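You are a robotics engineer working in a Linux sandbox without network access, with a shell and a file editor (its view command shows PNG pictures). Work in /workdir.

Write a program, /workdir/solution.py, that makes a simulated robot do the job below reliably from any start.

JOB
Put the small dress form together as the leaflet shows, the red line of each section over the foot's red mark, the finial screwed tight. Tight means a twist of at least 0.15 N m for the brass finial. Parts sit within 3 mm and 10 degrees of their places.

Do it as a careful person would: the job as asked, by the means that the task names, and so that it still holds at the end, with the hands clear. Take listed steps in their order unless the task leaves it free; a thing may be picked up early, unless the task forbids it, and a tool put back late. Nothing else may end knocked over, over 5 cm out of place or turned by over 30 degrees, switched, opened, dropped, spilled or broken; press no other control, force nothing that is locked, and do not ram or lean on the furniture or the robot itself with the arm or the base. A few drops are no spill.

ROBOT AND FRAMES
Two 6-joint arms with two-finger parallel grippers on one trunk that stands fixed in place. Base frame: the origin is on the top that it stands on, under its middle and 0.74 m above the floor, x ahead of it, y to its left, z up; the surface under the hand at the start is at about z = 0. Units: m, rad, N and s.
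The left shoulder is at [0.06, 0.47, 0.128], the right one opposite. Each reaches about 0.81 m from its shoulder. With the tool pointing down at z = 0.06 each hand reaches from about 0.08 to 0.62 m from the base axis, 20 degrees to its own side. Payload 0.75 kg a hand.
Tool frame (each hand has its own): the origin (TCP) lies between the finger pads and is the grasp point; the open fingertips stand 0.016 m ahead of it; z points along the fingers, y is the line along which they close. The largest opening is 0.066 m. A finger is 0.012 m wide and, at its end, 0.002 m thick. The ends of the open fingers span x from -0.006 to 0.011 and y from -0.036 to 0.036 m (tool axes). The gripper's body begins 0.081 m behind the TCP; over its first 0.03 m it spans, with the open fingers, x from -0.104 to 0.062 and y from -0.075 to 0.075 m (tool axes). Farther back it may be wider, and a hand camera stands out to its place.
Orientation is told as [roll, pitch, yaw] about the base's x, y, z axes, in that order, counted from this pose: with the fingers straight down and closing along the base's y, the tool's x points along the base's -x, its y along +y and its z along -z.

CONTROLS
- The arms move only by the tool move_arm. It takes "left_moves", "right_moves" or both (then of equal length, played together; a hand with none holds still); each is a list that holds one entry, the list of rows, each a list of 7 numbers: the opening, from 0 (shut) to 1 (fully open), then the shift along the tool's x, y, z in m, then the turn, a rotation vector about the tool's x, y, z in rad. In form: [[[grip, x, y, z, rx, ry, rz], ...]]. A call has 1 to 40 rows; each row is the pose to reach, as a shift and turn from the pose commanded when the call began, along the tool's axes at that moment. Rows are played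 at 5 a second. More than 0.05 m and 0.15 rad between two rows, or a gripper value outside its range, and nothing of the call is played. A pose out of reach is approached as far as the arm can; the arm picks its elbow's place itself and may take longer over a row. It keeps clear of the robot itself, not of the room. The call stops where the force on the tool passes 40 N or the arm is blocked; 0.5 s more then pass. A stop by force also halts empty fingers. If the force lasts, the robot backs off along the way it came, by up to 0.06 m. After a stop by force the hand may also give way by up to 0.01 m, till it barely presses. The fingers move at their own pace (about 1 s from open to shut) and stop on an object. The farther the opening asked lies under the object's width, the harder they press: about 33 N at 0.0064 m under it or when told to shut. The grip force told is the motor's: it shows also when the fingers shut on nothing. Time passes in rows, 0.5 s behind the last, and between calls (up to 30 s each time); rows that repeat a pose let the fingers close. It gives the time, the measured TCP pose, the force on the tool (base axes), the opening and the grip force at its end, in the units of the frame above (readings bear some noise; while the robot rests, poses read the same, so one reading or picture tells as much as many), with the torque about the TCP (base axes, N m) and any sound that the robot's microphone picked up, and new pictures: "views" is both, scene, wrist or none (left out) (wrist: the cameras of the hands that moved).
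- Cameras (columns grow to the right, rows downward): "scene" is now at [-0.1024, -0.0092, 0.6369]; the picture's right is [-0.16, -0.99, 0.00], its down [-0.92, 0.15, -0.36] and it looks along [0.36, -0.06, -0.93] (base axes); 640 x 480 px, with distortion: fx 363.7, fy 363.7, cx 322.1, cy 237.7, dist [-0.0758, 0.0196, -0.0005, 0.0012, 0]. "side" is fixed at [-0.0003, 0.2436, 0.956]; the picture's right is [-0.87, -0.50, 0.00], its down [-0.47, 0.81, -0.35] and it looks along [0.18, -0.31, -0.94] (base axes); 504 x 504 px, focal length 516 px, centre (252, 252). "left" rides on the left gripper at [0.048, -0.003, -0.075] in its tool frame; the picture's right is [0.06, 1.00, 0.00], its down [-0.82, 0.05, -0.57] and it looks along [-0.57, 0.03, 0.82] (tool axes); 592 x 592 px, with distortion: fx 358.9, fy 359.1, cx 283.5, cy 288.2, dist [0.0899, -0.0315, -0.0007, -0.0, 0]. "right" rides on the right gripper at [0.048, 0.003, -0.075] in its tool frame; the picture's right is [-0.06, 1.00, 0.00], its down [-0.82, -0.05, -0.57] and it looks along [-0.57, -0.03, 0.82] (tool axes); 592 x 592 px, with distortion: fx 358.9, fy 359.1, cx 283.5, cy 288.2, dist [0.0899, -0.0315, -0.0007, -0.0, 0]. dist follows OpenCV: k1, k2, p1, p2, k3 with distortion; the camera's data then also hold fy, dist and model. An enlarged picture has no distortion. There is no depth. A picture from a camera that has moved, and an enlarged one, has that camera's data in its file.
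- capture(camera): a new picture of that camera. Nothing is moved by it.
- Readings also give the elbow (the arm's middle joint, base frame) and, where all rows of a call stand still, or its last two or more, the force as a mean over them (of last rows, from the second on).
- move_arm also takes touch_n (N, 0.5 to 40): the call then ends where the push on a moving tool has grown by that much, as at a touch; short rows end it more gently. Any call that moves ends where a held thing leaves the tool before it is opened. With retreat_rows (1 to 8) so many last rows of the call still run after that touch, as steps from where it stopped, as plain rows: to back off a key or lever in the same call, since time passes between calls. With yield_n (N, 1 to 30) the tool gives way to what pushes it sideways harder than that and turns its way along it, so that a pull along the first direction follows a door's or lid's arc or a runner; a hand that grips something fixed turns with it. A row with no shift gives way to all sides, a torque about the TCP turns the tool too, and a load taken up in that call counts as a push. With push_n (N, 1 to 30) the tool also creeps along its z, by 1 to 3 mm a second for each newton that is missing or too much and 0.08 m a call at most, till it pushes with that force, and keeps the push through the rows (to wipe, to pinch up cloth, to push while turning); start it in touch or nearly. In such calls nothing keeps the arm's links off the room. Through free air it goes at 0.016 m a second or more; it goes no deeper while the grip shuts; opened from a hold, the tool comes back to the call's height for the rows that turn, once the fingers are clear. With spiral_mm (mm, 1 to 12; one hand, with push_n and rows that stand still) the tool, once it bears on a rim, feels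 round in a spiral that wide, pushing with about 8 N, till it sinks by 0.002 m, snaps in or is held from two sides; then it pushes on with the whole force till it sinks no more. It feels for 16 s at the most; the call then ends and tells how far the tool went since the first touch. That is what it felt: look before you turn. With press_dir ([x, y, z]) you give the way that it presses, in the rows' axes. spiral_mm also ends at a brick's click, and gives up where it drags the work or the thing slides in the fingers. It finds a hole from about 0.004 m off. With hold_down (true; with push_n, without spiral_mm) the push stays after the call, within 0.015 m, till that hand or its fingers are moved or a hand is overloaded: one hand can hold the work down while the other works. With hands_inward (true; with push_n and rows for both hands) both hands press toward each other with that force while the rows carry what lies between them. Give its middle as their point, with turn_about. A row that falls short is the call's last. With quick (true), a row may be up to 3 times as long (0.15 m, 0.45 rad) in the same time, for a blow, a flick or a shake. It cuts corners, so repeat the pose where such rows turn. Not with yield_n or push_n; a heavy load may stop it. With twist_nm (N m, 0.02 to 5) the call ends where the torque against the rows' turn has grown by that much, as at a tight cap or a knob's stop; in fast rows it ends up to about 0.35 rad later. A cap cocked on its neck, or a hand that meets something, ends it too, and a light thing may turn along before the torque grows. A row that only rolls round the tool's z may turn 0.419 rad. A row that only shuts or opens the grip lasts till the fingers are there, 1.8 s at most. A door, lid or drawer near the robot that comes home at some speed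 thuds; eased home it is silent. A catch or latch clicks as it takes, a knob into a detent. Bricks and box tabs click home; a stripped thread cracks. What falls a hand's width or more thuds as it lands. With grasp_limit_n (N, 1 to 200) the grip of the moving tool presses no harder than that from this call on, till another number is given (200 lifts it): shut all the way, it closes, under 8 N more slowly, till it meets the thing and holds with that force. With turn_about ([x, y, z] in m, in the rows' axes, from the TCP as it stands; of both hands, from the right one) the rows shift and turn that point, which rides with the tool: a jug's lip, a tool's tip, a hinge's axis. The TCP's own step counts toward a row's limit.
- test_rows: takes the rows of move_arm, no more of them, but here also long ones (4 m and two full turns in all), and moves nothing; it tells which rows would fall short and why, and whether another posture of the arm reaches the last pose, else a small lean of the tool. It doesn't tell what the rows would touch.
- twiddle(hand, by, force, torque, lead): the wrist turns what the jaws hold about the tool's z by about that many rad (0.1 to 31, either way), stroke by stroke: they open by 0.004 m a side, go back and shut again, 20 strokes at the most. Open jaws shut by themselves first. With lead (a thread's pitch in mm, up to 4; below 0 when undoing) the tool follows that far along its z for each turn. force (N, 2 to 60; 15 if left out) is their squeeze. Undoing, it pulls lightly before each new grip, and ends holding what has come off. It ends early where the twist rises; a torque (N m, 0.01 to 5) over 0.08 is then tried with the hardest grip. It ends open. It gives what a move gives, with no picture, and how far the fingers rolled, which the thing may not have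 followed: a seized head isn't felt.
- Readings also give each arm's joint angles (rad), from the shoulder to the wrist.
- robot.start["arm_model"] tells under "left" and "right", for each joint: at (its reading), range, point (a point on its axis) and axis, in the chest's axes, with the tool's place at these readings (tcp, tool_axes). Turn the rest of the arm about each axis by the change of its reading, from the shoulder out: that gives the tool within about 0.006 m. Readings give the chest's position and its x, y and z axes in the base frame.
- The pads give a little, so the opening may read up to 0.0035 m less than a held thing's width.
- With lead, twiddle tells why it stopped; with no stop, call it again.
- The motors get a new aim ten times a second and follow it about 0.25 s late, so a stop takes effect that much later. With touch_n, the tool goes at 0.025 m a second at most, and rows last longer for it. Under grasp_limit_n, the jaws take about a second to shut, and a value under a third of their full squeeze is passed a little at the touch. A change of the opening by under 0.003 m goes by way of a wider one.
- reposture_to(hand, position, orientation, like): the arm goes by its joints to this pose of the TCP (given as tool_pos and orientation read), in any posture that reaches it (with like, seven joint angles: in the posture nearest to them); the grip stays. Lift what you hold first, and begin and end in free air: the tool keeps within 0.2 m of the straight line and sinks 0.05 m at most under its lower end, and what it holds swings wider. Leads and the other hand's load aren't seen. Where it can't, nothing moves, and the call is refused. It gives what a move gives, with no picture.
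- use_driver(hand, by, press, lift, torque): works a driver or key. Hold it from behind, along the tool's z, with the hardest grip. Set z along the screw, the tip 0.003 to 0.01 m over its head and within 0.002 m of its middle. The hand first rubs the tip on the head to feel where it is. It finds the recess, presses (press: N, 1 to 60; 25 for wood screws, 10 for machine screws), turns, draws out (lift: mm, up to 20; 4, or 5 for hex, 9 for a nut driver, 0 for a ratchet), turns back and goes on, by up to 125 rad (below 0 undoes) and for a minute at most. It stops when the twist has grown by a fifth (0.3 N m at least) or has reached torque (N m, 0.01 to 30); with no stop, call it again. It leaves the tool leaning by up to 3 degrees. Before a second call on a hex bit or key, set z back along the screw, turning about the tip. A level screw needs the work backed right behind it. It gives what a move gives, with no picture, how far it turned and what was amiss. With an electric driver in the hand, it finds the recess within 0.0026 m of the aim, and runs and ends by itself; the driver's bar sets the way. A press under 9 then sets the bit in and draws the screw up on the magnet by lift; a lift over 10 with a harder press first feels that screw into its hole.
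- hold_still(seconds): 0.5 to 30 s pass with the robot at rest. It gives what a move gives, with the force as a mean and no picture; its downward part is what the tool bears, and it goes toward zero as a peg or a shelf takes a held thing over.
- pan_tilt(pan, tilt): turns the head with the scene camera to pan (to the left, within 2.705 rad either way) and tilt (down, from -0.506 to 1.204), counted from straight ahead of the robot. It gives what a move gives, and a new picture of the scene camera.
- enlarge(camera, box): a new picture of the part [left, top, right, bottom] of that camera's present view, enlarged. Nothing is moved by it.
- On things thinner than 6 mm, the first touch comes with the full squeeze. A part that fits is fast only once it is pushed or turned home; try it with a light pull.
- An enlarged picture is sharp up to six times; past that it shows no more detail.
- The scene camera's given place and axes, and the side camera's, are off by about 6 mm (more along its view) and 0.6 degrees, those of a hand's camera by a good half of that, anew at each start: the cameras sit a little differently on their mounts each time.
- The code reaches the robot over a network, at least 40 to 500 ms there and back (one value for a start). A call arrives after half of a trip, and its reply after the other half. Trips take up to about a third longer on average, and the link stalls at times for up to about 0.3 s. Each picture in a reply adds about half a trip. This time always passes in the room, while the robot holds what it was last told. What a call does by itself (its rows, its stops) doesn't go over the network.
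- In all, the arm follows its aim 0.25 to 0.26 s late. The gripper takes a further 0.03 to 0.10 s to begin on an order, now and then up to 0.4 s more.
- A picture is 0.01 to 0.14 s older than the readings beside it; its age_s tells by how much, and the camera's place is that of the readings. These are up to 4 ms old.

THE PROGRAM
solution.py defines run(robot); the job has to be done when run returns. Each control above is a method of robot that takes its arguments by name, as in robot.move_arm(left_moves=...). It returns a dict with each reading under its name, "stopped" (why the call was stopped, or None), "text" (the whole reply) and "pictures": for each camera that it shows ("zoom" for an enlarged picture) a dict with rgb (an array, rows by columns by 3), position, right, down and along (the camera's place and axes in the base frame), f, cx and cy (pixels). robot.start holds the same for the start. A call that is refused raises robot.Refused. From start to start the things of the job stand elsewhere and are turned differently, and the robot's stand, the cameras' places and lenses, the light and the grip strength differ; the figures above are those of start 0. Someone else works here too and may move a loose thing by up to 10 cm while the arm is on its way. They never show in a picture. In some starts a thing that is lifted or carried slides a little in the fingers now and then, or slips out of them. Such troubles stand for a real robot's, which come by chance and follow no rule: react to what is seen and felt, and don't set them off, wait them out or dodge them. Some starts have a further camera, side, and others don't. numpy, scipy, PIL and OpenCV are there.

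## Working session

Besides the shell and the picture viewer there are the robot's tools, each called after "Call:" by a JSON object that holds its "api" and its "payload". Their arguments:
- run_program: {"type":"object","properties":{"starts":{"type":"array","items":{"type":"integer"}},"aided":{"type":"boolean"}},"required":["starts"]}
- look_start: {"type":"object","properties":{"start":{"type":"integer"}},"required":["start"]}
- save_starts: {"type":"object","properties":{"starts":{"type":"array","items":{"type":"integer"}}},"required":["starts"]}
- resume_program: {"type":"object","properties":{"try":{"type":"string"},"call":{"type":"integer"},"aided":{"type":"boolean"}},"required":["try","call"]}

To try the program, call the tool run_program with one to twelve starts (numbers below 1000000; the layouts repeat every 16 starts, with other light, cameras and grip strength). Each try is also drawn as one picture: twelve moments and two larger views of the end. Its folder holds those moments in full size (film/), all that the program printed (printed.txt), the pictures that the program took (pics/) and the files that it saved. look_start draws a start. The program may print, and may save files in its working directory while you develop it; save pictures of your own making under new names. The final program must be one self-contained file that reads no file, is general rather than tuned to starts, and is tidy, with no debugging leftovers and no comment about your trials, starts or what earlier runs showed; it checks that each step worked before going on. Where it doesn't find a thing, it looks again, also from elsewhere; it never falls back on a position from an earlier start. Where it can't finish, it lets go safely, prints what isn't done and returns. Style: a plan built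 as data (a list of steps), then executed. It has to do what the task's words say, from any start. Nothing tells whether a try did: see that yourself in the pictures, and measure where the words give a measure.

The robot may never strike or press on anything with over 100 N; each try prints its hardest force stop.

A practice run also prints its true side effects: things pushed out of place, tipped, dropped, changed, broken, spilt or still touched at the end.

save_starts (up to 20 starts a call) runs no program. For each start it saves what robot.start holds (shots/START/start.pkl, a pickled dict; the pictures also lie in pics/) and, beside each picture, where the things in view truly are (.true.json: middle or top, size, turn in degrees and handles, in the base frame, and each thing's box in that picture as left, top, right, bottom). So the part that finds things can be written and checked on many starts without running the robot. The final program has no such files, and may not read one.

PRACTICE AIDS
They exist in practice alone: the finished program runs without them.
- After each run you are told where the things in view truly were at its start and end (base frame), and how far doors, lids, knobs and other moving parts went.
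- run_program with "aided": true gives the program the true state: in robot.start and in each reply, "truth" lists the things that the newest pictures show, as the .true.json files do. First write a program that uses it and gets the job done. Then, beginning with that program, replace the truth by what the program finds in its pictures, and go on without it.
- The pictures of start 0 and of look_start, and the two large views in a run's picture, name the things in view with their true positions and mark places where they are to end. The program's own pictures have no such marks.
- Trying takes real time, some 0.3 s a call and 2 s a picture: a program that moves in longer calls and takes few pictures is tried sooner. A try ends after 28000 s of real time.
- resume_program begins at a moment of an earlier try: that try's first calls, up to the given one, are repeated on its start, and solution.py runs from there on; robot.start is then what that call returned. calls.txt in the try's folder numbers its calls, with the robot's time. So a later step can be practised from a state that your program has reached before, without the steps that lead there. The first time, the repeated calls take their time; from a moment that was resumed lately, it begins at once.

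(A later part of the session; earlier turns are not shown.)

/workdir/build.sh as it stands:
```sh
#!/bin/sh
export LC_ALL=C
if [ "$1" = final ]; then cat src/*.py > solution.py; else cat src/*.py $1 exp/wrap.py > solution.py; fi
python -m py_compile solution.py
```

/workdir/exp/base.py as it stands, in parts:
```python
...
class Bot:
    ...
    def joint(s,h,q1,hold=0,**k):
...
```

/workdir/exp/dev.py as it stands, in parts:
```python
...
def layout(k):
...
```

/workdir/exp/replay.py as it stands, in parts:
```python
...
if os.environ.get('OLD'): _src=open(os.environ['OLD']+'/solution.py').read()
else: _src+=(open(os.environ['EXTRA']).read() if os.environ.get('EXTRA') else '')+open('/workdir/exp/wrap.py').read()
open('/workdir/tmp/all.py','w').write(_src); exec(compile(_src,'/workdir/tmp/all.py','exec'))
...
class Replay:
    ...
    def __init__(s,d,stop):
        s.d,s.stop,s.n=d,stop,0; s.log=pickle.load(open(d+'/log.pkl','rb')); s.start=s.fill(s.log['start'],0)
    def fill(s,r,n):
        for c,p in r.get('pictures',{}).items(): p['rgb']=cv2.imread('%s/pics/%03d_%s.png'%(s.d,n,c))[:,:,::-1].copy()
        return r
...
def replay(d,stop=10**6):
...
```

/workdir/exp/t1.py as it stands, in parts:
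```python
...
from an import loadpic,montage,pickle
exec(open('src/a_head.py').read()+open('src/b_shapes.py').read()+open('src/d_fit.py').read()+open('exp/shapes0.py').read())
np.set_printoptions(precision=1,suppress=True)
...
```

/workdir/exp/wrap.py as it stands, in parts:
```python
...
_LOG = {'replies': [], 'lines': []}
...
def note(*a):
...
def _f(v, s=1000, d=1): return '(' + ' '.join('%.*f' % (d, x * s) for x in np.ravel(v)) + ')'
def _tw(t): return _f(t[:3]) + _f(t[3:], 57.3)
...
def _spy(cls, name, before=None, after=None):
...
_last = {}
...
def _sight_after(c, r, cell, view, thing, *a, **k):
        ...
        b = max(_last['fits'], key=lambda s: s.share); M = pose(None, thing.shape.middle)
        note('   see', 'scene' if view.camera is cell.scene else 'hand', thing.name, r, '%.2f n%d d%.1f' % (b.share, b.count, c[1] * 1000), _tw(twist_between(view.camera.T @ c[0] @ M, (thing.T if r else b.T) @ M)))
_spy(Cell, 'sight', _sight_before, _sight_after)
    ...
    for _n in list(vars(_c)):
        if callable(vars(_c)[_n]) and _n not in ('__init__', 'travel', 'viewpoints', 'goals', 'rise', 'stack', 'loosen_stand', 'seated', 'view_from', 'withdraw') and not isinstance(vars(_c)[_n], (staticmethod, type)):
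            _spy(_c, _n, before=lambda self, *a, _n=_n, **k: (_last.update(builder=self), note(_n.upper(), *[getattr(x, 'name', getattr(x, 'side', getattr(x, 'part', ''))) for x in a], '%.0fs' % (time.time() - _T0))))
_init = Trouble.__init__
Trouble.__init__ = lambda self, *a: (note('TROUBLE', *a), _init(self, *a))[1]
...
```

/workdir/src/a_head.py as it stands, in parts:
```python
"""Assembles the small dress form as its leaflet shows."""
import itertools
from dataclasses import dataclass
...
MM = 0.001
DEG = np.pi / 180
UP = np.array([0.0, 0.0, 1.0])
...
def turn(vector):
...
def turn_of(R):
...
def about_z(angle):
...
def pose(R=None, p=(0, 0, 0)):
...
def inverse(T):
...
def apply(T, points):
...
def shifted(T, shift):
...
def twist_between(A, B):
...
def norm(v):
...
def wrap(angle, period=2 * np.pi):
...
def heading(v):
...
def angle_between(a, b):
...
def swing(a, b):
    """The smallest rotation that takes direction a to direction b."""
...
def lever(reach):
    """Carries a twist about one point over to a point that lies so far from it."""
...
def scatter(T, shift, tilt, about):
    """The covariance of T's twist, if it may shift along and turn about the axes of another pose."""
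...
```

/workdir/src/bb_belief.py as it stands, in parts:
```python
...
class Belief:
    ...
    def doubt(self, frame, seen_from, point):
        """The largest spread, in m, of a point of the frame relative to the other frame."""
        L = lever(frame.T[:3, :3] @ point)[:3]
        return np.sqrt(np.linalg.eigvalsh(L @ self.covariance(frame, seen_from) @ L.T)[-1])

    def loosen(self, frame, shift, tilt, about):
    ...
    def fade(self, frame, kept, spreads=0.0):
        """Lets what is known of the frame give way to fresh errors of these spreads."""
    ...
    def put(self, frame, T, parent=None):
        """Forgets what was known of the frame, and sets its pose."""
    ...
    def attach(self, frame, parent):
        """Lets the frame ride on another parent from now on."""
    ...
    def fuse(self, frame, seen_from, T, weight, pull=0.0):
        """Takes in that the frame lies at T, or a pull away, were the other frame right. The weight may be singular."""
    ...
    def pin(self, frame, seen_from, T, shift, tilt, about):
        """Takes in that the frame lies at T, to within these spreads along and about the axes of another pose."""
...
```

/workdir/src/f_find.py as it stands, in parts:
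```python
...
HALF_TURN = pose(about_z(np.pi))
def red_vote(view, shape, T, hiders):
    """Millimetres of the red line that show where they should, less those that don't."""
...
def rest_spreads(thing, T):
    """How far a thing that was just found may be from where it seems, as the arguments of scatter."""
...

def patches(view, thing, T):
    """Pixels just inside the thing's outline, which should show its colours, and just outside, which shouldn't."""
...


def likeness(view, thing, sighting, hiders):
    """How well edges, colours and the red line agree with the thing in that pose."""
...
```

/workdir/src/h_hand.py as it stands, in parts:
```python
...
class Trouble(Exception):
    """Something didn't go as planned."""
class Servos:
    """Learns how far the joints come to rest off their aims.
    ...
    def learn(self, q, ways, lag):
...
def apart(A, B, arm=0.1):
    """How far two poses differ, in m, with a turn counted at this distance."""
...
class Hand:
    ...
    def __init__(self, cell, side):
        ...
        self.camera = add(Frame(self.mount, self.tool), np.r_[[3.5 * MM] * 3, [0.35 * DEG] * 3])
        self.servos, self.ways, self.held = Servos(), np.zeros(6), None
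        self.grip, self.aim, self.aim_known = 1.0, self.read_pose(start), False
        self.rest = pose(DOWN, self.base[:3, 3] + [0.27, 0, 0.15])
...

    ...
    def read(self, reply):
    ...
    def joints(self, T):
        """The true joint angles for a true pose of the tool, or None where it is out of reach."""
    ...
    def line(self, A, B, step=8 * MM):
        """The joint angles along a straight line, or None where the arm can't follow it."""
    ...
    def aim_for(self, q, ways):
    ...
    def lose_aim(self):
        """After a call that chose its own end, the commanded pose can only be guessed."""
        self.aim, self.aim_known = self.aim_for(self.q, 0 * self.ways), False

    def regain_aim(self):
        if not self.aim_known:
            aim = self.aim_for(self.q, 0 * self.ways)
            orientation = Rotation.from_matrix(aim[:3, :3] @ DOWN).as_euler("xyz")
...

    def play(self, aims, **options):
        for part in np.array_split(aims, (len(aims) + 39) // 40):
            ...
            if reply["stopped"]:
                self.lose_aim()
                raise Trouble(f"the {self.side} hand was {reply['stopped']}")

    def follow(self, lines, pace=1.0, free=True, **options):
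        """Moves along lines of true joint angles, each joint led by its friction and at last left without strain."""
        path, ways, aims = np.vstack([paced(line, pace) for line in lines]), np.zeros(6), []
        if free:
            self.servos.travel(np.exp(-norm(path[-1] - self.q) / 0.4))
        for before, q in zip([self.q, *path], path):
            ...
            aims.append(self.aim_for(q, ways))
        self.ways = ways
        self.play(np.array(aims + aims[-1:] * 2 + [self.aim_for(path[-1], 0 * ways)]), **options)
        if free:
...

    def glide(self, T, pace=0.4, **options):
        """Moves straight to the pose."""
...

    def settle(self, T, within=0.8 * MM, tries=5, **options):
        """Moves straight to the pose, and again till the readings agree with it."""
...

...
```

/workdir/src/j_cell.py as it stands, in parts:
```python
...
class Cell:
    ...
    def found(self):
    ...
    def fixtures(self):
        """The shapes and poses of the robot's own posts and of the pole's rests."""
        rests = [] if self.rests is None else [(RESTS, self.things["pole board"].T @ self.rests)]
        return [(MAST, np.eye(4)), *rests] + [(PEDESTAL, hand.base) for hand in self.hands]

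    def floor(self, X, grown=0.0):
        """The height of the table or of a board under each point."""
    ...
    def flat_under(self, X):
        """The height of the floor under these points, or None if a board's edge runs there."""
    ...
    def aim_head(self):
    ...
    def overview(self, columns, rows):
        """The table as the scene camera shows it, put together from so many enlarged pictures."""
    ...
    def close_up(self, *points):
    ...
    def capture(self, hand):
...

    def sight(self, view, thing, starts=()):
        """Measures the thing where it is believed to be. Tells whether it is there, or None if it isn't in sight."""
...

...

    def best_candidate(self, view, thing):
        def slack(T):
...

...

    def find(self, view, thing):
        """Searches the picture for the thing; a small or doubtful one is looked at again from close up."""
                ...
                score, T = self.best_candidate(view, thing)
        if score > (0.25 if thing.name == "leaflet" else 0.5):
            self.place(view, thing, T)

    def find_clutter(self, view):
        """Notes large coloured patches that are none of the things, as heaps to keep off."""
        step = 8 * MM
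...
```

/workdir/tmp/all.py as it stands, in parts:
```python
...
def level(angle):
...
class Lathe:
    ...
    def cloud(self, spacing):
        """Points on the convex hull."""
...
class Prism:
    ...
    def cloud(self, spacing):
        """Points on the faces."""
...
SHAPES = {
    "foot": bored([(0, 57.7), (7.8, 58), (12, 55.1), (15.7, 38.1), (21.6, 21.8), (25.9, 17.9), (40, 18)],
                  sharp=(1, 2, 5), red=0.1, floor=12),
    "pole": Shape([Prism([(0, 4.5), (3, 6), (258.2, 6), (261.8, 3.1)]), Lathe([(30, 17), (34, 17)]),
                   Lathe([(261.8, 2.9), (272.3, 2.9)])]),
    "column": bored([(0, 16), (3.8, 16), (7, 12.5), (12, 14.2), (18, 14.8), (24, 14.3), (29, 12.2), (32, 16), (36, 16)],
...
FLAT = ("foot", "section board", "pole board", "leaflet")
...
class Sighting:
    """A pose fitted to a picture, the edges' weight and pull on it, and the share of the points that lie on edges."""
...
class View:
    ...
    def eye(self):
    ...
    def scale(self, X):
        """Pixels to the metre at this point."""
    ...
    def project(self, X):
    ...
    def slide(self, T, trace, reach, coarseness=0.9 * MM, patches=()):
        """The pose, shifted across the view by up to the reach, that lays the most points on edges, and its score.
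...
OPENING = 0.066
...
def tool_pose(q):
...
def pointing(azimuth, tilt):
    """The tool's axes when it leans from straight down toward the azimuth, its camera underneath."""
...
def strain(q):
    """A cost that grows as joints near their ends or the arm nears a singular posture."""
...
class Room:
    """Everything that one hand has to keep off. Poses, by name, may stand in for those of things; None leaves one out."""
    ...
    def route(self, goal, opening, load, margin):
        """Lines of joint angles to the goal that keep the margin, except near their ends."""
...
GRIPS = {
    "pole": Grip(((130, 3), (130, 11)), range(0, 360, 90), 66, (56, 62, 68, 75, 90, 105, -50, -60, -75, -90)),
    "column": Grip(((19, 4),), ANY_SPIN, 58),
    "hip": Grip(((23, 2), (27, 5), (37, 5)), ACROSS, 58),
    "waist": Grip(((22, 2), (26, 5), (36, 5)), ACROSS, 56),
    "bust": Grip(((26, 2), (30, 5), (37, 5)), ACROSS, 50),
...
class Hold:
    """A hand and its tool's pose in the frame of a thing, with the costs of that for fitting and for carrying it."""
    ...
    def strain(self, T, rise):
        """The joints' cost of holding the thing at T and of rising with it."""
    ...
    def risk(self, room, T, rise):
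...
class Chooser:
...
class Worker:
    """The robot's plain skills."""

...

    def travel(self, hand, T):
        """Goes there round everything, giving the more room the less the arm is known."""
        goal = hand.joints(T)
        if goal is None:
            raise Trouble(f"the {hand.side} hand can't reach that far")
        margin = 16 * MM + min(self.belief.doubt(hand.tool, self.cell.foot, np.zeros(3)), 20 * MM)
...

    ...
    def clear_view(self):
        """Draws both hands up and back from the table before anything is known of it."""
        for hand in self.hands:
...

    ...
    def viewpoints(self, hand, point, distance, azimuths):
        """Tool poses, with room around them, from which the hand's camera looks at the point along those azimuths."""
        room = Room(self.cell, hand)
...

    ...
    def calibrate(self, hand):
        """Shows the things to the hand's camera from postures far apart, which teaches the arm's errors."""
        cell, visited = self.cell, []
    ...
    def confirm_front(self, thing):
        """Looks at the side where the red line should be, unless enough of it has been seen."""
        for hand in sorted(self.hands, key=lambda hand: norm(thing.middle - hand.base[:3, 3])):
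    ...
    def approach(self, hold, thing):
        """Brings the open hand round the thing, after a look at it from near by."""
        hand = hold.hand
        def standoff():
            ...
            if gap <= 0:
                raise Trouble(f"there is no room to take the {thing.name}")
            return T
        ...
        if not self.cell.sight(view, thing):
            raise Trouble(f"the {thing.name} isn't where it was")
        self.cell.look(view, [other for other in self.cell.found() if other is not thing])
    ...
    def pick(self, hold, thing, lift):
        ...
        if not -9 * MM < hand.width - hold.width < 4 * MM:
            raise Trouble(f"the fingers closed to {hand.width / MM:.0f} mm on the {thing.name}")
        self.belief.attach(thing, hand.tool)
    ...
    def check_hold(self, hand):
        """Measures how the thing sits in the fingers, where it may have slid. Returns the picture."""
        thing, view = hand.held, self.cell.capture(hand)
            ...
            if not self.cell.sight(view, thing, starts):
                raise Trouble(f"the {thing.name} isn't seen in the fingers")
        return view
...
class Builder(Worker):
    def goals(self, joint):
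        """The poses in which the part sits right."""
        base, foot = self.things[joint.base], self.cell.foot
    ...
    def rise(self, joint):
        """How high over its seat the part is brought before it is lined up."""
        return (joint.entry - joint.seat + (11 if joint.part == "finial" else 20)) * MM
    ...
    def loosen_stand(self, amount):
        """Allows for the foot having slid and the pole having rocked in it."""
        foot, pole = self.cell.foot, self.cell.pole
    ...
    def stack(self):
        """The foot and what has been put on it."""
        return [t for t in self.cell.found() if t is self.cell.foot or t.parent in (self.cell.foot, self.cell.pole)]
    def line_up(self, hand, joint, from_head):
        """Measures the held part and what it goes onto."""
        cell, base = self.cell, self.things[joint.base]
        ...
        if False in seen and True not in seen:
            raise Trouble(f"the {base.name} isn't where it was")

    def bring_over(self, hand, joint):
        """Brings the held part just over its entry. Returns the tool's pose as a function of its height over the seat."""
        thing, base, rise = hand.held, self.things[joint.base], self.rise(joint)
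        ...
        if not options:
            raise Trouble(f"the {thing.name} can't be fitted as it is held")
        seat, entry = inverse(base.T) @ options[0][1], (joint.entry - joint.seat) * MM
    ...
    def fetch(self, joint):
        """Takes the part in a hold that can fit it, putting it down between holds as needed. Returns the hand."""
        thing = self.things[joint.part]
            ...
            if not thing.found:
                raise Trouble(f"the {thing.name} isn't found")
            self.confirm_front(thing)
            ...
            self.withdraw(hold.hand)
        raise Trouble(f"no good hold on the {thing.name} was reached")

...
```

```bash
cd /workdir && export LC_ALL=C && cp -r src old/src_ctx3 && python - <<'E'
import re
def sub(f,a,b,n=1):
    s=open(f).read(); assert s.count(a)>=1,(f,a); open(f,'w').write(s.replace(a,b,n))
# ---- cell
f='src/j_cell.py'; s=open(f).read()
i=s.index('    def sight(self'); k=s.index('    def best_candidate')
s=s[:i]+'''    def measure(self, view, thing, hiders, starts, extra=0.0):
        """The best fit of the thing from these starts, if it is a likely one. The extra covariance allows it more."""
        shape, prior = thing.shape, thing.T
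        covariance, best = self.belief.covariance(thing, view.camera) + extra, None
        for T in starts:
            trace = view.trace(shape, T, hiders)
            if len(trace) >= 15:
                spot, extent = trace[:, 0].mean(0), norm(trace[:, 0].std(0))
                blur = (0.8 if "board" in thing.name else 0.25) * MM
                misfit, doubt = scatter(T, blur, blur / extent, T @ pose(None, spot)), widest(covariance, T[:3, :3] @ spot)
                if doubt * view.scale(apply(T, spot)) > 2:
                    T, _ = view.slide(T, trace, min(3 * doubt, 0.1), 0.7 * MM + doubt / 12,
                                      patches(view, thing, T) if doubt > 8 * MM else ())
                fit = view.fit(shape, T, prior, covariance + misfit, hiders, (8, 5, 3, 2, 1.3, 1.3)[2 * (doubt < MM):])
                miss, soften = twist_between(prior, fit.T), np.linalg.inv(np.eye(6) + fit.weight @ misfit)
                likely = fit.count >= 15 and miss @ np.linalg.solve(covariance + misfit, miss) < 40
                if likely and fit.share > (best.share if best else 0.45):
                    best = Sighting(fit.T, soften @ fit.weight, soften @ fit.pull, fit.share, fit.count)
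        return best

    def sight(self, view, thing, upset=None):
        """Measures the thing where it is believed to be. Tells whether it is there, or None if it isn't in sight.

        An upset, as the arguments of scatter, is how far it may be off after all. It counts if it fits clearly better.
        """
        T, hiders = thing.T, self.hiders(view, thing)
        best = self.measure(view, thing, hiders, [T])
        if upset and not (best and best.share > 0.8):
            _, tilts, about = upset
            steps = [k for k in itertools.product(*(range(-2, 3) if t > 8 * DEG else [0] for t in tilts)) if norm(k) <= 2]
            starts = [about @ pose(turn(tilts * k)) @ inverse(about) @ T for k in steps]
            other = self.measure(view, thing, hiders, starts, scatter(T, *upset))
            if other and other.share > (best.share + 0.08 if best else 0.5):
                best = other
                self.belief.loosen(thing, *upset)
        if not best:
            shown, whole = (len(view.trace(thing.shape, T, some)) for some in (hiders, ()))
            return False if view.inside(view.project(thing.middle)) and shown > max(15, 0.4 * whole) else None
        self.belief.fuse(thing, view.camera, best.T, best.weight, best.pull)
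        if len(thing.shape.red):
            self.check_front(view, thing, hiders)
        return True

    def check_front(self, view, thing, hiders):
        """Adds up the evidence for the side that the red line is on, and turns the thing round if it is against."""
        turned = thing.T @ HALF_TURN
        thing.front += red_vote(view, thing.shape, thing.T, hiders) - red_vote(view, thing.shape, turned, hiders)
        if thing.front < -10 and not any(other.parent is thing for other in self.things.values()):
            thing.local, thing.front = thing.local @ HALF_TURN, -thing.front
            self.belief.fade(thing, 0)
            self.belief.loosen(thing, 4 * MM, 4 * DEG, pose(None, thing.middle))
            self.sight(view, thing)

    def look(self, view, things):
        """Measures all these things that the picture shows, and returns those that are missing from it."""
        return [thing for thing in things if thing.name != "leaflet" and self.sight(view, thing) is False]

    def place(self, view, thing, T):
        """Starts afresh with the thing lying where the picture shows it."""
        self.belief.put(thing, T)
        self.belief.loosen(thing, *rest_spreads(thing, T))
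        sighting = view.fit(thing.shape, T, T, self.belief.covariance(thing, view.camera), self.hiders(view, thing), (2, 1.3))
        misfit = scatter(T, *((0.01, 0.1) if thing.name == "leaflet" else (0.5 * MM, 2 * DEG)), T)
        self.belief.fuse(thing, view.camera, sighting.T, np.linalg.solve(np.eye(6) + sighting.weight @ misfit, sighting.weight))
        thing.found = True

    def standing(self, thing):
        """The pose of a thing that stands upright on an even floor, or None if it lies or may lean on a board."""
        T = thing.T
        z = 0.0 if thing.name in FLAT else self.flat_under(apply(T, thing.shape.cloud[thing.shape.cloud[:, 2] < MM]))
        if z is not None and angle_between(T[:3, 2], UP) < 15 * DEG and abs(T[2, 3] - z) < 15 * MM:
            return pose(swing(T[:3, 2], UP) @ T[:3, :3], [*T[:2, 3], z])

    def ground(self, *things):
        """Takes in that things which stand on an even floor stand level on it."""
        for thing in sorted(things, key=lambda thing: thing.name not in FLAT):
            T = self.standing(thing) if thing.found and thing.name != "leaflet" else None
            if T is not None:
                self.belief.pin(thing, None, T, [1, 1, 0.3 * MM], [0.3 * DEG, 0.3 * DEG, 10], pose(None, T[:3, 3]))

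'''+s[k:]
s=s.replace('''        if score > (0.25 if thing.name == "leaflet" else 0.5):
            self.place(view, thing, T)
''','''        if score > (0.25 if thing.name == "leaflet" else 0.5):
            self.place(view, thing, T)
            if score < 0.8 and thing.name not in (*FLAT, "pole"):
                self.sight(view, thing, leaning(thing))
''')
open(f,'w').write(s)
sub('src/f_find.py','def patches(','''def leaning(thing):
    """The upset of a thing that leans on a board's edge in another way than is believed."""
    return 3 * MM, np.array([11, 11, 8]) * DEG, pose(None, thing.middle)


def patches(''')
sub('src/bb_belief.py','''        L = lever(frame.T[:3, :3] @ point)[:3]
        return np.sqrt(np.linalg.eigvalsh(L @ self.covariance(frame, seen_from) @ L.T)[-1])
''','''        return widest(self.covariance(frame, seen_from), frame.T[:3, :3] @ point)
''')
s=open('src/a_head.py').read()+'''

def widest(covariance, reach):
    """The largest spread, in m, that a twist's covariance gives a point so far from its origin."""
    L = lever(reach)[:3]
    return np.sqrt(np.linalg.eigvalsh(L @ covariance @ L.T)[-1])
'''
open('src/a_head.py','w').write(s)
# ---- hand
f='src/h_hand.py'
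sub(f,'''        self.servos, self.ways, self.held = Servos(), np.zeros(6), None
''','''        self.servos, self.held, self.taken_at, self.opening = Servos(), None, None, OPENING
''')
sub(f,'self.aim_for(self.q, 0 * self.ways), False','self.aim_for(self.q, np.zeros(6)), False')
sub(f,'aim = self.aim_for(self.q, 0 * self.ways)','aim = self.aim_for(self.q, np.zeros(6))')
sub(f,'''                self.lose_aim()
                raise''','''                self.lose_aim()
                if self.held and "left the tool" in reply["stopped"]:
                    self.lose_load()
                raise''')
sub(f,'''    def play(self''','''    def lose_load(self):
        self.cell.belief.attach(self.held, None)
        self.held.found, self.held = False, None

    def play(self''')
sub(f,'''        self.ways = ways
''','')
sub(f,'''        if free:
            self.servos.learn(''','''        if free and self.aim_known:
            if apart(tool_pose(self.q), tool_pose(path[-1])) > 9 * MM:
                raise Trouble(f"the {self.side} hand is held up")
            self.servos.learn(''')
s=open(f).read(); i=s.index('    def settle')
s=s[:i]+'''    def settle(self, T, within, tries, spot=(0, 0, 0), weights=1.0):
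        """Moves straight to the pose, and again till the readings put a spot of the tool that near its place."""
        for _ in range(tries):
            miss = twist_between(self.T @ pose(None, spot), T @ pose(None, spot))
            if np.hypot(norm(miss[:3] * weights), 0.06 * norm(miss[3:])) > within:
                self.glide(T)

    def open_to(self, width):
        self.grip, self.opening = float(np.clip(width / OPENING, 0, 1)), width or self.opening
        self.play(np.array([self.aim] * 3))
'''
open(f,'w').write(s)
E
cat > src/m_work.py <<'E'


# ---------------------------------------------------------------- looking, taking and putting down

class Worker:
    """The robot's plain skills."""

    def __init__(self, robot):
        self.cell = Cell(robot)
        self.belief, self.things, self.hands = self.cell.belief, self.cell.things, self.cell.hands

    def travel(self, hand, T):
        """Goes there round everything, giving the more room the less the arm is known."""
        goal = hand.joints(T)
        if goal is None:
            raise Trouble(f"the {hand.side} hand can't reach that far")
        margin = 16 * MM + min(self.belief.doubt(hand.tool, self.cell.foot, np.zeros(3)), 20 * MM)
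        hand.follow(Room(self.cell, hand).route(goal, hand.width, hand.held, margin))

    def withdraw(self, hand):
        if apart(hand.T, hand.rest) > 50 * MM:
            self.travel(hand, hand.rest)
        hand.regain_aim()

    def clear_view(self):
        """Draws both hands up and back from the table before anything is known of it."""
        for hand in self.hands:
            hand.regain_aim()
            hand.follow([np.linspace(hand.q, hand.joints(hand.rest), 25)])

    def survey(self):
        cell, plain = self.cell, self.cell.aim_head()
        view = cell.overview(3, 2)
        for thing in self.things.values():
            cell.find(plain if thing.name == "leaflet" else view, thing)
        if not cell.foot.found:
            raise Trouble("the foot isn't found")
        cell.ground(*cell.found())
        if cell.pole.found and self.things["pole board"].found:
            cell.rests = inverse(self.things["pole board"].T) @ cell.pole.T
        cell.find_clutter(plain)

    def viewpoints(self, hand, point, distance, azimuths):
        """Tool poses, with room around them, from which the hand's camera looks at the point along those azimuths."""
        room = Room(self.cell, hand)
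        margin = 20 * MM + self.belief.doubt(hand.tool, self.cell.foot, np.zeros(3)) / 2
        for azimuth, tilt in itertools.product(azimuths, (0, 25 * DEG, -25 * DEG)):
            R = pointing(azimuth, tilt)
            T = pose(R, point - R @ apply(hand.mount, UP * distance))
            q = hand.joints(T)
            if strain(q) < 0.7 and room.gap(q, OPENING) > min(margin, 28 * MM):
                yield T

    def view_from(self, hand, T):
        self.travel(hand, T)
        view = self.cell.capture(hand)
        self.cell.look(view, self.cell.found())
        return view

    def calibrate(self, side):
        """Shows the things to the hand's camera from postures far apart, which teaches the arm's errors."""
        cell, hand, visited = self.cell, next(hand for hand in self.hands if hand.side == side), []
        near = sorted((t for t in cell.found() if t.name in GRIPS), key=lambda t: norm(t.middle - hand.base[:3, 3]))
        for rank, thing in enumerate([cell.foot, *near[:1], cell.foot, *near[1:3]]):
            facing = heading(thing.middle - hand.base[:3, 3])
            azimuths = facing + np.arange(-4, 5) * 30 * DEG * (rank > 0)
            options = list(self.viewpoints(hand, thing.middle, 0.24 if rank else 0.32, np.unique(azimuths)))
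            if options:
                T = max(options, key=lambda T: min((norm(hand.joints(T) - q) for q in visited), default=0))
                self.view_from(hand, T)
                visited.append(hand.q)
        self.withdraw(hand)

    def confirm_front(self, thing):
        """Looks at the side where the red line should be, unless enough of it has been seen."""
        for hand in sorted(self.hands, key=lambda hand: norm(thing.middle - hand.base[:3, 3])):
            if len(thing.shape.red) and thing.front < 25:
                azimuths = heading(thing.T[:3, 1]) + np.array([0, 180, 35, -35, 145, -145]) * DEG
                for T in itertools.islice(self.viewpoints(hand, thing.middle, 0.22, azimuths), 1):
                    self.view_from(hand, T)
                    self.withdraw(hand)

    def check_table(self):
        """Makes sure that the loose things lie where they are believed to, and finds those that don't."""
        cell = self.cell
        loose = [thing for thing in self.things.values() if thing.parent is None and thing.name != "leaflet"]
        missing = cell.look(cell.overview(2, 1), [thing for thing in loose if thing.found])
        if missing or not all(thing.found for thing in loose):
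            view = cell.overview(3, 2)
            for thing in cell.look(view, missing):
                if thing.name in FLAT:
                    cell.sight(view, thing, pushed(thing))
                else:
                    thing.found = False
            for thing in loose:
                if not thing.found:
                    cell.find(view, thing)
                    cell.ground(thing)

    def search(self, thing):
        """Looks for the thing with the hands' cameras, first where it was last known."""
        spots = [np.array([x, y, 0]) for x in (0.05, 0.33) for y in (-0.25, 0, 0.25)]
        for spot in [thing.middle * [1, 1, 0], *sorted(spots, key=lambda spot: norm(spot - thing.middle))]:
            for hand in sorted(self.hands, key=lambda hand: norm(spot - hand.base[:3, 3]))[:1 + (abs(spot[1]) < 0.12)]:
                azimuths = heading(spot - hand.base[:3, 3]) + np.array([0, 40, -40]) * DEG
                for T in itertools.islice(self.viewpoints(hand, spot, 0.27, azimuths), 1):
                    self.cell.find(self.view_from(hand, T), thing)
                    self.withdraw(hand)
                    if thing.found:
                        self.cell.ground(thing)
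                        return
        raise Trouble(f"the {thing.name} isn't found")

    def approach(self, hold, thing):
        """Brings the open hand round the thing, after a look at it from near by."""
        cell, hand = self.cell, hold.hand

        def standoff():
            gap, T = Room(cell, hand, **{thing.name: None}).standoff(thing.T @ hold.grasp, hold.opening)
            if gap <= 0:
                raise Trouble(f"there is no room to take the {thing.name}")
            return T

        hand.open_to(hold.opening)
        self.travel(hand, standoff())
        view, axis = cell.capture(hand), thing.T[:3, 2]
        if not cell.sight(view, thing, leaning(thing)):
            cell.find(view, thing)
            cell.ground(thing)
            raise Trouble(f"the {thing.name} isn't where it was")
        cell.look(view, [other for other in cell.found() if other is not thing])
        if angle_between(axis, thing.T[:3, 2]) > 8 * DEG:
            raise Trouble(f"the {thing.name} leans otherwise than it seemed")
        hand.settle(standoff(), 2 * MM, 2)
        hand.settle(thing.T @ hold.grasp, 0.9 * MM, 4)

    def pick(self, hold, thing, lift):
        hand = hold.hand
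        thing.failed.append((hand, hold.grasp))
        self.approach(hold, thing)
        hand.open_to(0)
        if not -9 * MM < hand.width - hold.width < 4 * MM:
            raise Trouble(f"the fingers closed to {hand.width / MM:.0f} mm on the {thing.name}")
        self.belief.attach(thing, hand.tool)
        hand.held, hand.taken_at = thing, hand.T
        self.belief.loosen(thing, 1.5 * MM, 3 * DEG, hand.T)
        hand.glide(shifted(hand.T, UP * lift))
        self.check_hold(hand)
        thing.failed.pop()

    def check_hold(self, hand):
        """Measures how the thing sits in the fingers, where it may have slid. Returns the picture."""
        thing, view = hand.held, self.cell.capture(hand)
        if hand.width < 4 * MM:
            hand.lose_load()
            raise Trouble(f"the {thing.name} has slipped out")
        self.belief.loosen(thing, np.array([1, 0.3, 1]) * MM, np.array([0.5, 1.5, 0.5]) * DEG, hand.T)
        if not self.cell.sight(view, thing, (np.array([7, 1, 7]) * MM, np.array([3, 14, 6]) * DEG, hand.T)):
            raise Trouble(f"the {thing.name} isn't seen in the fingers")
        return view

    def let_go(self, hand, parent=None):
        """Opens the fingers and backs away from what is between them."""
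        thing = hand.held
        hand.held = None
        if thing:
            self.belief.attach(thing, parent)
            self.belief.loosen(thing, 1.5 * MM, 3 * DEG, thing.T)
        hand.open_to(hand.opening)
        between_fingers = {t.name: None for t in self.cell.found() if t is thing or norm(t.middle - hand.T[:3, 3]) < 25 * MM}
        gap, T = Room(self.cell, hand, **between_fingers).standoff(hand.T, hand.opening)
        for way in [T] * (gap > 0) + [shifted(hand.T, -hand.T[:3, 2] * back * MM) for back in (40, 20)]:
            if hand.line(hand.T, way) is not None:
                hand.glide(way)
                break

    def set_down(self, hand, T):
        thing = hand.held
        self.travel(hand, shifted(T, UP * Chooser.LIFT) @ inverse(thing.local))
        view = self.check_hold(hand)
        self.cell.look(view, [other for other in self.cell.found() if other is not thing])
        hand.settle(shifted(T, UP * 5 * MM) @ inverse(thing.local), 2 * MM, 2)
        hand.glide(shifted(T, -UP * 0.5 * MM) @ inverse(thing.local), 0.15, free=False)
        self.let_go(hand)
        self.cell.sight(self.cell.capture(hand), thing, leaning(thing))
        self.cell.ground(thing)

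    def put_back(self, hand):
        """Lowers the held thing to the place that it was taken from."""
        self.travel(hand, shifted(hand.taken_at, UP * Chooser.LIFT))
        hand.glide(hand.taken_at, 0.2, free=False)
E
python - <<'E'
f='/workdir/src/f_find.py'; s=open(f).read()
s=s.replace('def patches(','''def pushed(thing):
    """The upset of a flat thing that someone has pushed over the table."""
    return np.array([35, 35, 0.1]) * MM, np.array([0.1, 0.1, 12]) * DEG, pose(None, thing.middle)


def patches(''',1); open(f,'w').write(s)
E
cat > src/p_form.py <<'E'


# ---------------------------------------------------------------- the dress form

@dataclass
class Joint:
    """A part, what it goes onto, and the heights on that at which its underside enters and comes to rest."""
    part: str
    base: str
    entry: float
    seat: float

    @property
    def run(self):
        return self.entry - self.seat

    @property
    def rise(self):
        """How high over its seat the part is brought before it is lined up."""
        return self.run + (11 if self.part == "finial" else 20) * MM


class Builder(Worker):
    def __init__(self, robot):
        super().__init__(robot)
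        self.foot, self.pole, self.entered = self.cell.foot, self.cell.pole, None

    def seats(self, joint):
        return [self.things[joint.base].T @ pose(about_z(k * np.pi / 2), UP * joint.seat) for k in range(4)]

    def goals(self, joint):
        """The poses in which the part sits right."""
        return [T for T in self.seats(joint) if not len(SHAPES[joint.part].red) or T[:3, 0] @ self.foot.T[:3, 0] > 0.7]

    def nearest_goal(self, joint):
        return min(self.goals(joint), key=lambda goal: apart(goal, self.things[joint.part].T))

    def height_on(self, joint, play=3.5 * MM):
        """How high over its seat the part is, or None if it isn't in line with it."""
        miss = inverse(self.nearest_goal(joint)) @ self.things[joint.part].T
        if norm(miss[:2, 3]) < play and norm(turn_of(miss[:3, :3])) < 12 * DEG:
            return miss[2, 3]

    def seated(self, joint):
        thing, height = self.things[joint.part], self.height_on(joint)
        return thing.found and thing.parent is self.things[joint.base] and height is not None and abs(height) < 2.5 * MM

    def pin_on(self, joint, down):
        """Takes in that the part is on its base, to within their play, and perhaps all the way down."""
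        thing, goal = self.things[joint.part], self.nearest_goal(joint)
        self.belief.pin(thing, self.things[joint.base], goal, [0.4 * MM, 0.4 * MM, 0.3 * MM if down else 1],
                        np.array([0.9, 0.9, 2.5]) * DEG, thing.T)

    def loosen_stand(self, amount):
        """Allows for the foot having slid and the pole having rocked in it."""
        foot, pole = self.foot, self.pole
        self.belief.loosen(foot, np.array([1, 1, 0.02]) * amount * MM, np.array([0.02, 0.02, 0.7]) * amount * DEG, foot.T)
        if pole.parent is foot:
            self.belief.loosen(pole, 0.1 * MM, np.array([0.25, 0.25, 1]) * amount * DEG, foot.T @ pose(None, UP * 0.04))

    def stack(self):
        """The foot and what has been put on it."""
        return [t for t in self.cell.found() if t is self.foot or t.parent in (self.foot, self.pole)]

    def line_up(self, hand, joint, from_head):
        """Measures the held part and what it goes onto."""
        cell, base = self.cell, self.things[joint.base]
        views = [self.check_hold(hand)]
        if from_head:
            views.append(cell.close_up(hand.held.middle, apply(base.T, UP * (joint.entry - 25 * MM))))
        seen = []
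        for view in views:
            seen.append(cell.sight(view, base))
            cell.look(view, [t for t in self.stack() if t is not base] + [hand.held] * (view.camera is cell.scene))
        if False in seen and True not in seen and from_head:
            raise Trouble(f"the {base.name} isn't where it was")

    def bring_over(self, hand, joint, yaw=0.0):
        """Brings the held part just over its entry. Returns the tool's pose as a function of its height over the seat."""
        thing, base = hand.held, self.things[joint.base]
        hold, room = Hold(hand, inverse(thing.local), hand.width), Room(self.cell, hand)
        options = cheapest([(hold.strain(goal, joint.rise) + apart(goal, thing.T), goal) for goal in self.goals(joint)],
                           lambda goal: hold.risk(room, goal, joint.rise), 4)
        if not options:
            raise Trouble(f"the {thing.name} can't be fitted as it is held")
        seat = inverse(base.T) @ options[0][1] @ pose(about_z(yaw))

        def tool_at(height):
            return base.T @ shifted(seat, UP * height) @ inverse(thing.local)

        self.travel(hand, tool_at(joint.rise))
        self.line_up(hand, joint, from_head=True)
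        hand.settle(tool_at(joint.run + 8 * MM), 2 * MM, 2, thing.local[:3, 3], [1, 1, 0.5])
        self.line_up(hand, joint, from_head=joint.part == "pole")
        hand.settle(tool_at(joint.run + 4 * MM), 0.8 * MM, 5, thing.local[:3, 3], [1, 1, 0.3])
        return tool_at

    def slide_on(self, hand, joint):
        """Threads the held part, turned a little either way if it catches, and takes it down to its seat."""
        inside = max(joint.run - 20 * MM, 0)
        for yaw in (0, 6 * DEG, -6 * DEG):
            tool_at = self.bring_over(hand, joint, yaw)
            self.entered = joint
            hand.glide(tool_at(inside), 0.15, free=False)
            self.loosen_stand(1)
            self.line_up(hand, joint, from_head=False)
            height = self.height_on(joint, 5 * MM)
            if height is not None and height < inside + 4.5 * MM:
                break
            hand.glide(shifted(hand.T, UP * 30 * MM))
            self.entered = None
        else:
            raise Trouble(f"the {joint.part} doesn't go on")
        self.pin_on(joint, down=False)
        for _ in range(2):
            height = (inverse(self.nearest_goal(joint)) @ hand.held.T)[2, 3]
            if height > 1.5 * MM:
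                hand.glide(tool_at(-0.5 * MM), 0.3, free=False)
        self.let_go(hand, self.things[joint.base])
        self.entered = None

    def check_seat(self, views, joint):
        """Raises unless the pictures show the part on its seat."""
        thing, seen = self.things[joint.part], []
        self.belief.loosen(thing, np.array([0.5, 0.5, 2]) * MM, 2 * DEG, thing.T)
        self.loosen_stand(2)
        for view in views:
            self.cell.look(view, [other for other in self.stack() if other is not thing])
            seen.append(self.cell.sight(view, thing))
        if True not in seen:
            self.belief.attach(thing, None)
            thing.found = False
        if not self.seated(joint):
            raise Trouble(f"the {thing.name} doesn't sit on its place")
        self.pin_on(joint, down=True)

    def find_on_base(self, joint):
        """Looks whether a part that was lost has come to rest on its base."""
        thing, base = self.things[joint.part], self.things[joint.base]
        view, fits = self.cell.close_up(*(apply(base.T, UP * z) for z in (joint.seat, joint.entry + thing.shape.height))), []
        self.loosen_stand(2)
        self.cell.look(view, self.stack())
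        hiders = self.cell.hiders(view, thing)
        for seat, height in itertools.product(self.seats(joint), (0, joint.run - 12 * MM, joint.run)):
            T = shifted(seat, UP * height)
            sighting = view.fit(thing.shape, T, T, scatter(T, 1.5 * MM, 4 * DEG, T), hiders)
            fits.append((likeness(view, thing, sighting, hiders) - 0.05 * (height > 0), T))
        score, T = max(fits, key=lambda fit: fit[0])
        if score > 0.55:
            self.belief.put(thing, T, base)
            self.belief.loosen(thing, 1.5 * MM, 4 * DEG, T)
            thing.found, thing.front = True, 0.0
            self.cell.sight(view, thing)

    def locate(self, joint):
        thing = self.things[joint.part]
        if not thing.found and norm((thing.middle - self.foot.middle)[:2]) < 60 * MM:
            self.find_on_base(joint)
        self.check_table()
        if not thing.found:
            self.search(thing)
        self.confirm_front(thing)

    def fetch(self, joint):
        """Takes the part in a hold that can fit it, putting it down between holds as needed. Returns the hand."""
        thing = self.things[joint.part]
        for _ in range(4):
            lift = Chooser.LIFT if thing.parent is None else (self.nearest_goal(joint) - thing.T)[2, 3] + joint.rise
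            hold, spot = Chooser(self.cell, thing, lift).choose(self.goals(joint), joint.rise, joint.part == "finial")
            self.pick(hold, thing, lift)
            if spot is None:
                return hold.hand
            self.set_down(hold.hand, spot)
            self.withdraw(hold.hand)
            self.locate(joint)
        raise Trouble(f"no good hold on the {thing.name} was reached")

    def fit(self, joint):
        self.locate(joint)
        if not self.seated(joint):
            hand = self.fetch(joint)
            self.slide_on(hand, joint)
            self.check_seat([self.cell.capture(hand), self.cell.close_up(self.things[joint.part].middle)], joint)
            self.withdraw(hand)

    def recover(self):
        """Gets both hands empty and clear: a part that is on its way down stays there, another is put back."""
        entered, self.entered = self.entered, None
        for hand in self.hands:
            if hand.held and not entered:
                with suppress(Trouble):
                    self.put_back(hand)
            if hand.held or hand.grip == 0:
                thing = hand.held
                with suppress(Trouble):
                    self.let_go(hand)
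                if thing:
                    thing.found = False
            for _ in range(3):
                with suppress(Trouble):
                    self.withdraw(hand)
E
cat > src/z_plan.py <<'E'


# ---------------------------------------------------------------- the plan

@dataclass
class Step:
    title: str
    skill: Callable
    arguments: tuple = ()


def on_pole(part, seat):
    return Joint(part, "pole", SHAPES["pole"].height, seat * MM)


PLAN = [
    Step("clear the view", Builder.clear_view),
    Step("look over the table", Builder.survey),
    Step("learn the left arm's errors", Builder.calibrate, ("left",)),
    Step("learn the right arm's errors", Builder.calibrate, ("right",)),
    Step("stand the pole in the foot", Builder.fit, (Joint("pole", "foot", 40 * MM, 10 * MM),)),
    Step("slide on the column", Builder.fit, (on_pole("column", 34),)),
    Step("slide on the hip section", Builder.fit, (on_pole("hip", 70),)),
    Step("slide on the waist section", Builder.fit, (on_pole("waist", 120),)),
    Step("slide on the bust section", Builder.fit, (on_pole("bust", 162),)),
    Step("slide on the neck piece", Builder.fit, (on_pole("neck", 233),)),
    Step("slide on the neck plate", Builder.fit, (on_pole("plate", 253),)),
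]
ATTEMPTS = 7


def carry_out(builder, step):
    for _ in range(ATTEMPTS):
        try:
            step.skill(builder, *step.arguments)
            return True
        except Trouble as trouble:
            print(f"Trying to {step.title}: {trouble}.")
            builder.recover()
    return False


def run(robot):
    builder = Builder(robot)
    for number, step in enumerate(PLAN):
        if not carry_out(builder, step):
            print("Not done: " + "; ".join(left.title for left in PLAN[number:]) + ".")
            return
    print("The dress form is put together.")
E
sed -i 's/^import itertools$/import itertools\nfrom collections.abc import Callable\nfrom contextlib import suppress/' src/a_head.py
python - <<'E'
f='/workdir/exp/wrap.py'; s=open(f).read()
s=s.replace("('__init__', 'travel', 'viewpoints', 'goals', 'rise', 'stack', 'loosen_stand', 'seated', 'view_from', 'withdraw')","('__init__', 'travel', 'viewpoints', 'goals', 'seats', 'nearest_goal', 'height_on', 'pin_on', 'stack', 'loosen_stand', 'seated', 'view_from', 'withdraw', 'confirm_front', 'check_hold', 'locate')")
s=s.replace("_init = Trouble.__init__","""for _s in PLAN: _s.skill = getattr(Builder, _s.skill.__name__)
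_spy(Builder, 'height_on', after=lambda c, r, b, j, *a: b.things[j.part].parent is not None and note('  height', j.part, _tw(twist_between(b.nearest_goal(j), b.things[j.part].T))))
_init = Trouble.__init__""")
s=s.replace("'%.2f n%d d%.1f' % (b.share, b.count, c[1] * 1000)","'%.2f n%d d%.1f' % (b.share, b.count, c[1] * 1000) + (' first %.2f' % _last['fits'][0].share if len(_last['fits']) > 1 else '')")
open(f,'w').write(s)
E
./build.sh && cat > exp/r1.py <<'E'
exec(open('exp/replay.py').read())
b=replay('runs/009_start11',15)
print('\n'.join(_LOG['lines']))
L=layout(11)
for t in b.cell.found(): print(t.name,_f(t.middle,d=0),L[t.name]['centre'],'%.0f'%(angle_between(t.T[:3,2],UP)/DEG),L[t.name]['tilt'])
E
OMP_NUM_THREADS=1 python exp/r1.py | tail -50
```

```text
EXC TypeError("'NoneType' object is not subscriptable")[ WARN:0@1.064] global loadsave.cpp:275 findDecoder imread_('runs/009_start11/pics/005_scene.png'): can't open/read file: check file path/integrity
Traceback (most recent call last):
  File "/workdir/exp/r1.py", line 2, in <module>
    b=replay('runs/009_start11',15)
  File "<string>", line 27, in replay
  File "/workdir/tmp/all.py", line 2047, in run
    try: _run(Recorder(robot))
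         ~~~~^^^^^^^^^^^^^^^^^
  File "/workdir/tmp/all.py", line 1981, in run
    if not carry_out(builder, step):
           ~~~~~~~~~^^^^^^^^^^^^^^^
  File "/workdir/tmp/all.py", line 1970, in carry_out
    step.skill(builder, *step.arguments)
    ~~~~~~~~~~^^^^^^^^^^^^^^^^^^^^^^^^^^
  File "/workdir/tmp/all.py", line 2016, in g
    r = f(*a, **k)
  File "/workdir/tmp/all.py", line 1575, in survey
    cell, plain = self.cell, self.cell.aim_head()
                             ~~~~~~~~~~~~~~~~~~^^
  File "/workdir/tmp/all.py", line 1224, in aim_head
    self.lens = self.call("pan_tilt", pan=0.0, tilt=1.1)["pictures"]["scene"]
                ~~~~~~~~~^^^^^^^^^^^^^^^^^^^^^^^^^^^^^^^
  File "/workdir/tmp/all.py", line 1186, in call
    reply = getattr(self.robot, control)(**arguments)
  File "/workdir/tmp/all.py", line 2004, in call
    try: r = getattr(s._r, name)(**k)
             ~~~~~~~~~~~~~~~~~~~^^^^^
  File "<string>", line 22, in call
  File "<string>", line 14, in fill
TypeError: 'NoneType' object is not subscriptable
```

```bash
cd /workdir && ls runs/009_start11/pics | head -30; head -20 runs/009_start11/calls.txt | cut -c1-120
```

```text
000_left.json
000_left.png
000_right.json
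000_right.png
000_scene.json
000_scene.png
000_side.json
000_side.png
006_scene.json
006_scene.png
007_zoom.json
007_zoom.png
008_zoom.json
008_zoom.png
009_zoom.json
009_zoom.png
010_zoom.json
010_zoom.png
011_zoom.json
011_zoom.png
012_zoom.json
012_zoom.png
013_zoom.json
013_zoom.png
015_zoom.json
015_zoom.png
016_zoom.json
016_zoom.png
017_zoom.json
017_zoom.png
1 0.8 s reposture_to
2 3.4 s move_arm
3 4.1 s reposture_to
4 6.7 s move_arm
5 7.9 s pan_tilt
6 8.0 s enlarge
7 8.1 s enlarge
8 8.2 s enlarge
9 8.3 s enlarge
10 8.4 s enlarge
11 8.5 s enlarge
12 26.2 s enlarge
13 27.5 s enlarge
14 29.0 s enlarge
15 30.7 s enlarge
16 40.5 s move_arm
17 40.5 s capture
18 47.0 s move_arm
19 47.1 s capture
20 52.5 s move_arm
```

```bash
cd /workdir && export LC_ALL=C OMP_NUM_THREADS=1 && python - <<'E'
f='/workdir/exp/replay.py'; s=open(f).read()
s=s.replace("s.log=pickle.load(open(d+'/log.pkl','rb')); s.start","s.log=pickle.load(open(d+'/log.pkl','rb')); s.files=sorted(glob.glob(d+'/pics/[0-9]*.png')); s.start")
s=s.replace("p['rgb']=cv2.imread('%s/pics/%03d_%s.png'%(s.d,n,c))[:,:,::-1].copy()","f=next(f for f in s.files if f.endswith(c+'.png')); s.files.remove(f); p['rgb']=cv2.imread(f)[:,:,::-1].copy(); s.last=f")
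open(f,'w').write(s)
E
python exp/r1.py | tail -50
```

```text
  0 CLEAR_VIEW 0s
  2   move left 1 to (330 471 277) err (0.6 0.8 -0.9)(-0.0 -0.1 0.0) F (1 1 1)
  4   move right 1 to (331 -470 276) err (1.1 -0.3 -1.6)(0.0 0.2 -0.2) F (0 -1 -0)
  4 SURVEY 0s
 11    cand foot 0.86
 11   find foot True (176 -19 11) tilt 0
 11    cand pole 0.73
 11   find pole True (150 -336 21) tilt 91
 11    cand bust 0.90
 11   find bust True (151 156 35) tilt 1
 11    cand hip 0.89
 11   find hip True (307 -32 15) tilt 0
 11    cand waist 0.88
 11   find waist True (21 128 23) tilt 0
 11    cand plate 0.86
 12    cand plate 0.89
 12   find plate True (291 230 6) tilt 1
 12    cand column 0.82
 13    cand column 0.79
 13    see scene column True 0.97 n171 d2.3 (0.1 -0.1 0.5)(-1.3 -0.9 0.0)
 13   find column True (11 -177 19) tilt 16
 13    cand finial 0.80
 14    cand finial 0.71
 14    see scene finial True 0.84 n89 d3.4 first 0.80 (0.7 -0.3 -1.8)(-0.1 0.2 -13.9)
 14   find finial True (164 -133 10) tilt 1
 14    cand neck 0.88
 15    cand neck 0.97
 15   find neck True (317 -205 3) tilt 1
 15    cand section board 0.68
 15   find section board True (160 190 -4) tilt 1
 15    cand pole board 0.80
 15   find pole board True (152 -276 -2) tilt 1
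 15    cand leaflet 0.97
 15   find leaflet True (463 -180 127) tilt 1
 15 CALIBRATE  25s
foot (179 -19 16) [0.181, -0.022, 0.02] 0 0
pole (152 -336 23) [0.156, -0.34, 0.028] 91 90
bust (153 156 43) [0.155, 0.152, 0.044] 0 0
hip (308 -33 25) [0.312, -0.036, 0.025] 0 0
waist (24 128 26) [0.026, 0.123, 0.029] 1 0
plate (295 230 11) [0.297, 0.227, 0.013] 0 0
column (12 -177 23) [0.016, -0.184, 0.022] 16 21
finial (166 -133 15) [0.17, -0.137, 0.015] 0 0
neck (318 -205 10) [0.323, -0.208, 0.01] 0 0
section board (163 191 0) [0.163, 0.186, 0.004] 1 0
pole board (154 -277 1) [0.158, -0.28, 0.011] 1 0
leaflet (465 -180 127) [0.49, -0.185, 0.133] 1 0
```

```bash
cd /workdir && export LC_ALL=C OMP_NUM_THREADS=1 && python - <<'E'
f='/workdir/src/j_cell.py'; s=open(f).read()
s=s.replace("        self.belief.loosen(thing, *rest_spreads(thing, T))\n","        self.belief.loosen(thing, 20 * MM, 10 * DEG, pose(None, thing.middle))\n")
i=s.index('    def standing'); k=s.index('    def best_candidate')
s=s[:i]+'''    def ground(self, *things):
        """Takes in that things rest on the floor, and that those which stand where it is even stand level."""
        for thing in sorted(things, key=lambda thing: thing.name not in FLAT):
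            if thing.found and thing is not self.pole:
                T, X = thing.T, apply(thing.T, thing.shape.cloud)
                z = 0.0 if thing.name in FLAT else self.flat_under(X[thing.shape.cloud[:, 2] < MM])
                if z is not None and angle_between(T[:3, 2], UP) < 15 * DEG:
                    self.belief.pin(thing, None, pose(swing(T[:3, 2], UP) @ T[:3, :3], [*T[:2, 3], z]),
                                    [1, 1, 0.3 * MM], [0.3 * DEG, 0.3 * DEG, 10], pose(None, T[:3, 3]))
                else:
                    self.belief.pin(thing, None, shifted(T, -UP * (X[:, 2] - self.floor(X)).min()),
                                    [1, 1, 4 * MM], 10, pose(None, thing.middle))

'''+s[k:]
open(f,'w').write(s)
E
python exp/r1.py | tail -12; ./build.sh
```

```text
foot (178 -18 20) [0.181, -0.022, 0.02] 0 0
pole (151 -335 29) [0.156, -0.34, 0.028] 90 90
bust (153 157 43) [0.155, 0.152, 0.044] 0 0
hip (309 -32 25) [0.312, -0.036, 0.025] 0 0
waist (22 129 31) [0.026, 0.123, 0.029] 1 0
plate (294 232 14) [0.297, 0.227, 0.013] 0 0
column (11 -177 27) [0.016, -0.184, 0.022] 17 21
finial (166 -133 15) [0.17, -0.137, 0.015] 0 0
neck (319 -204 10) [0.323, -0.208, 0.01] 0 0
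section board (161 192 4) [0.163, 0.186, 0.004] 0 0
pole board (153 -276 4) [0.158, -0.28, 0.011] 0 0
leaflet (464 -179 133) [0.49, -0.185, 0.133] 0 0
```

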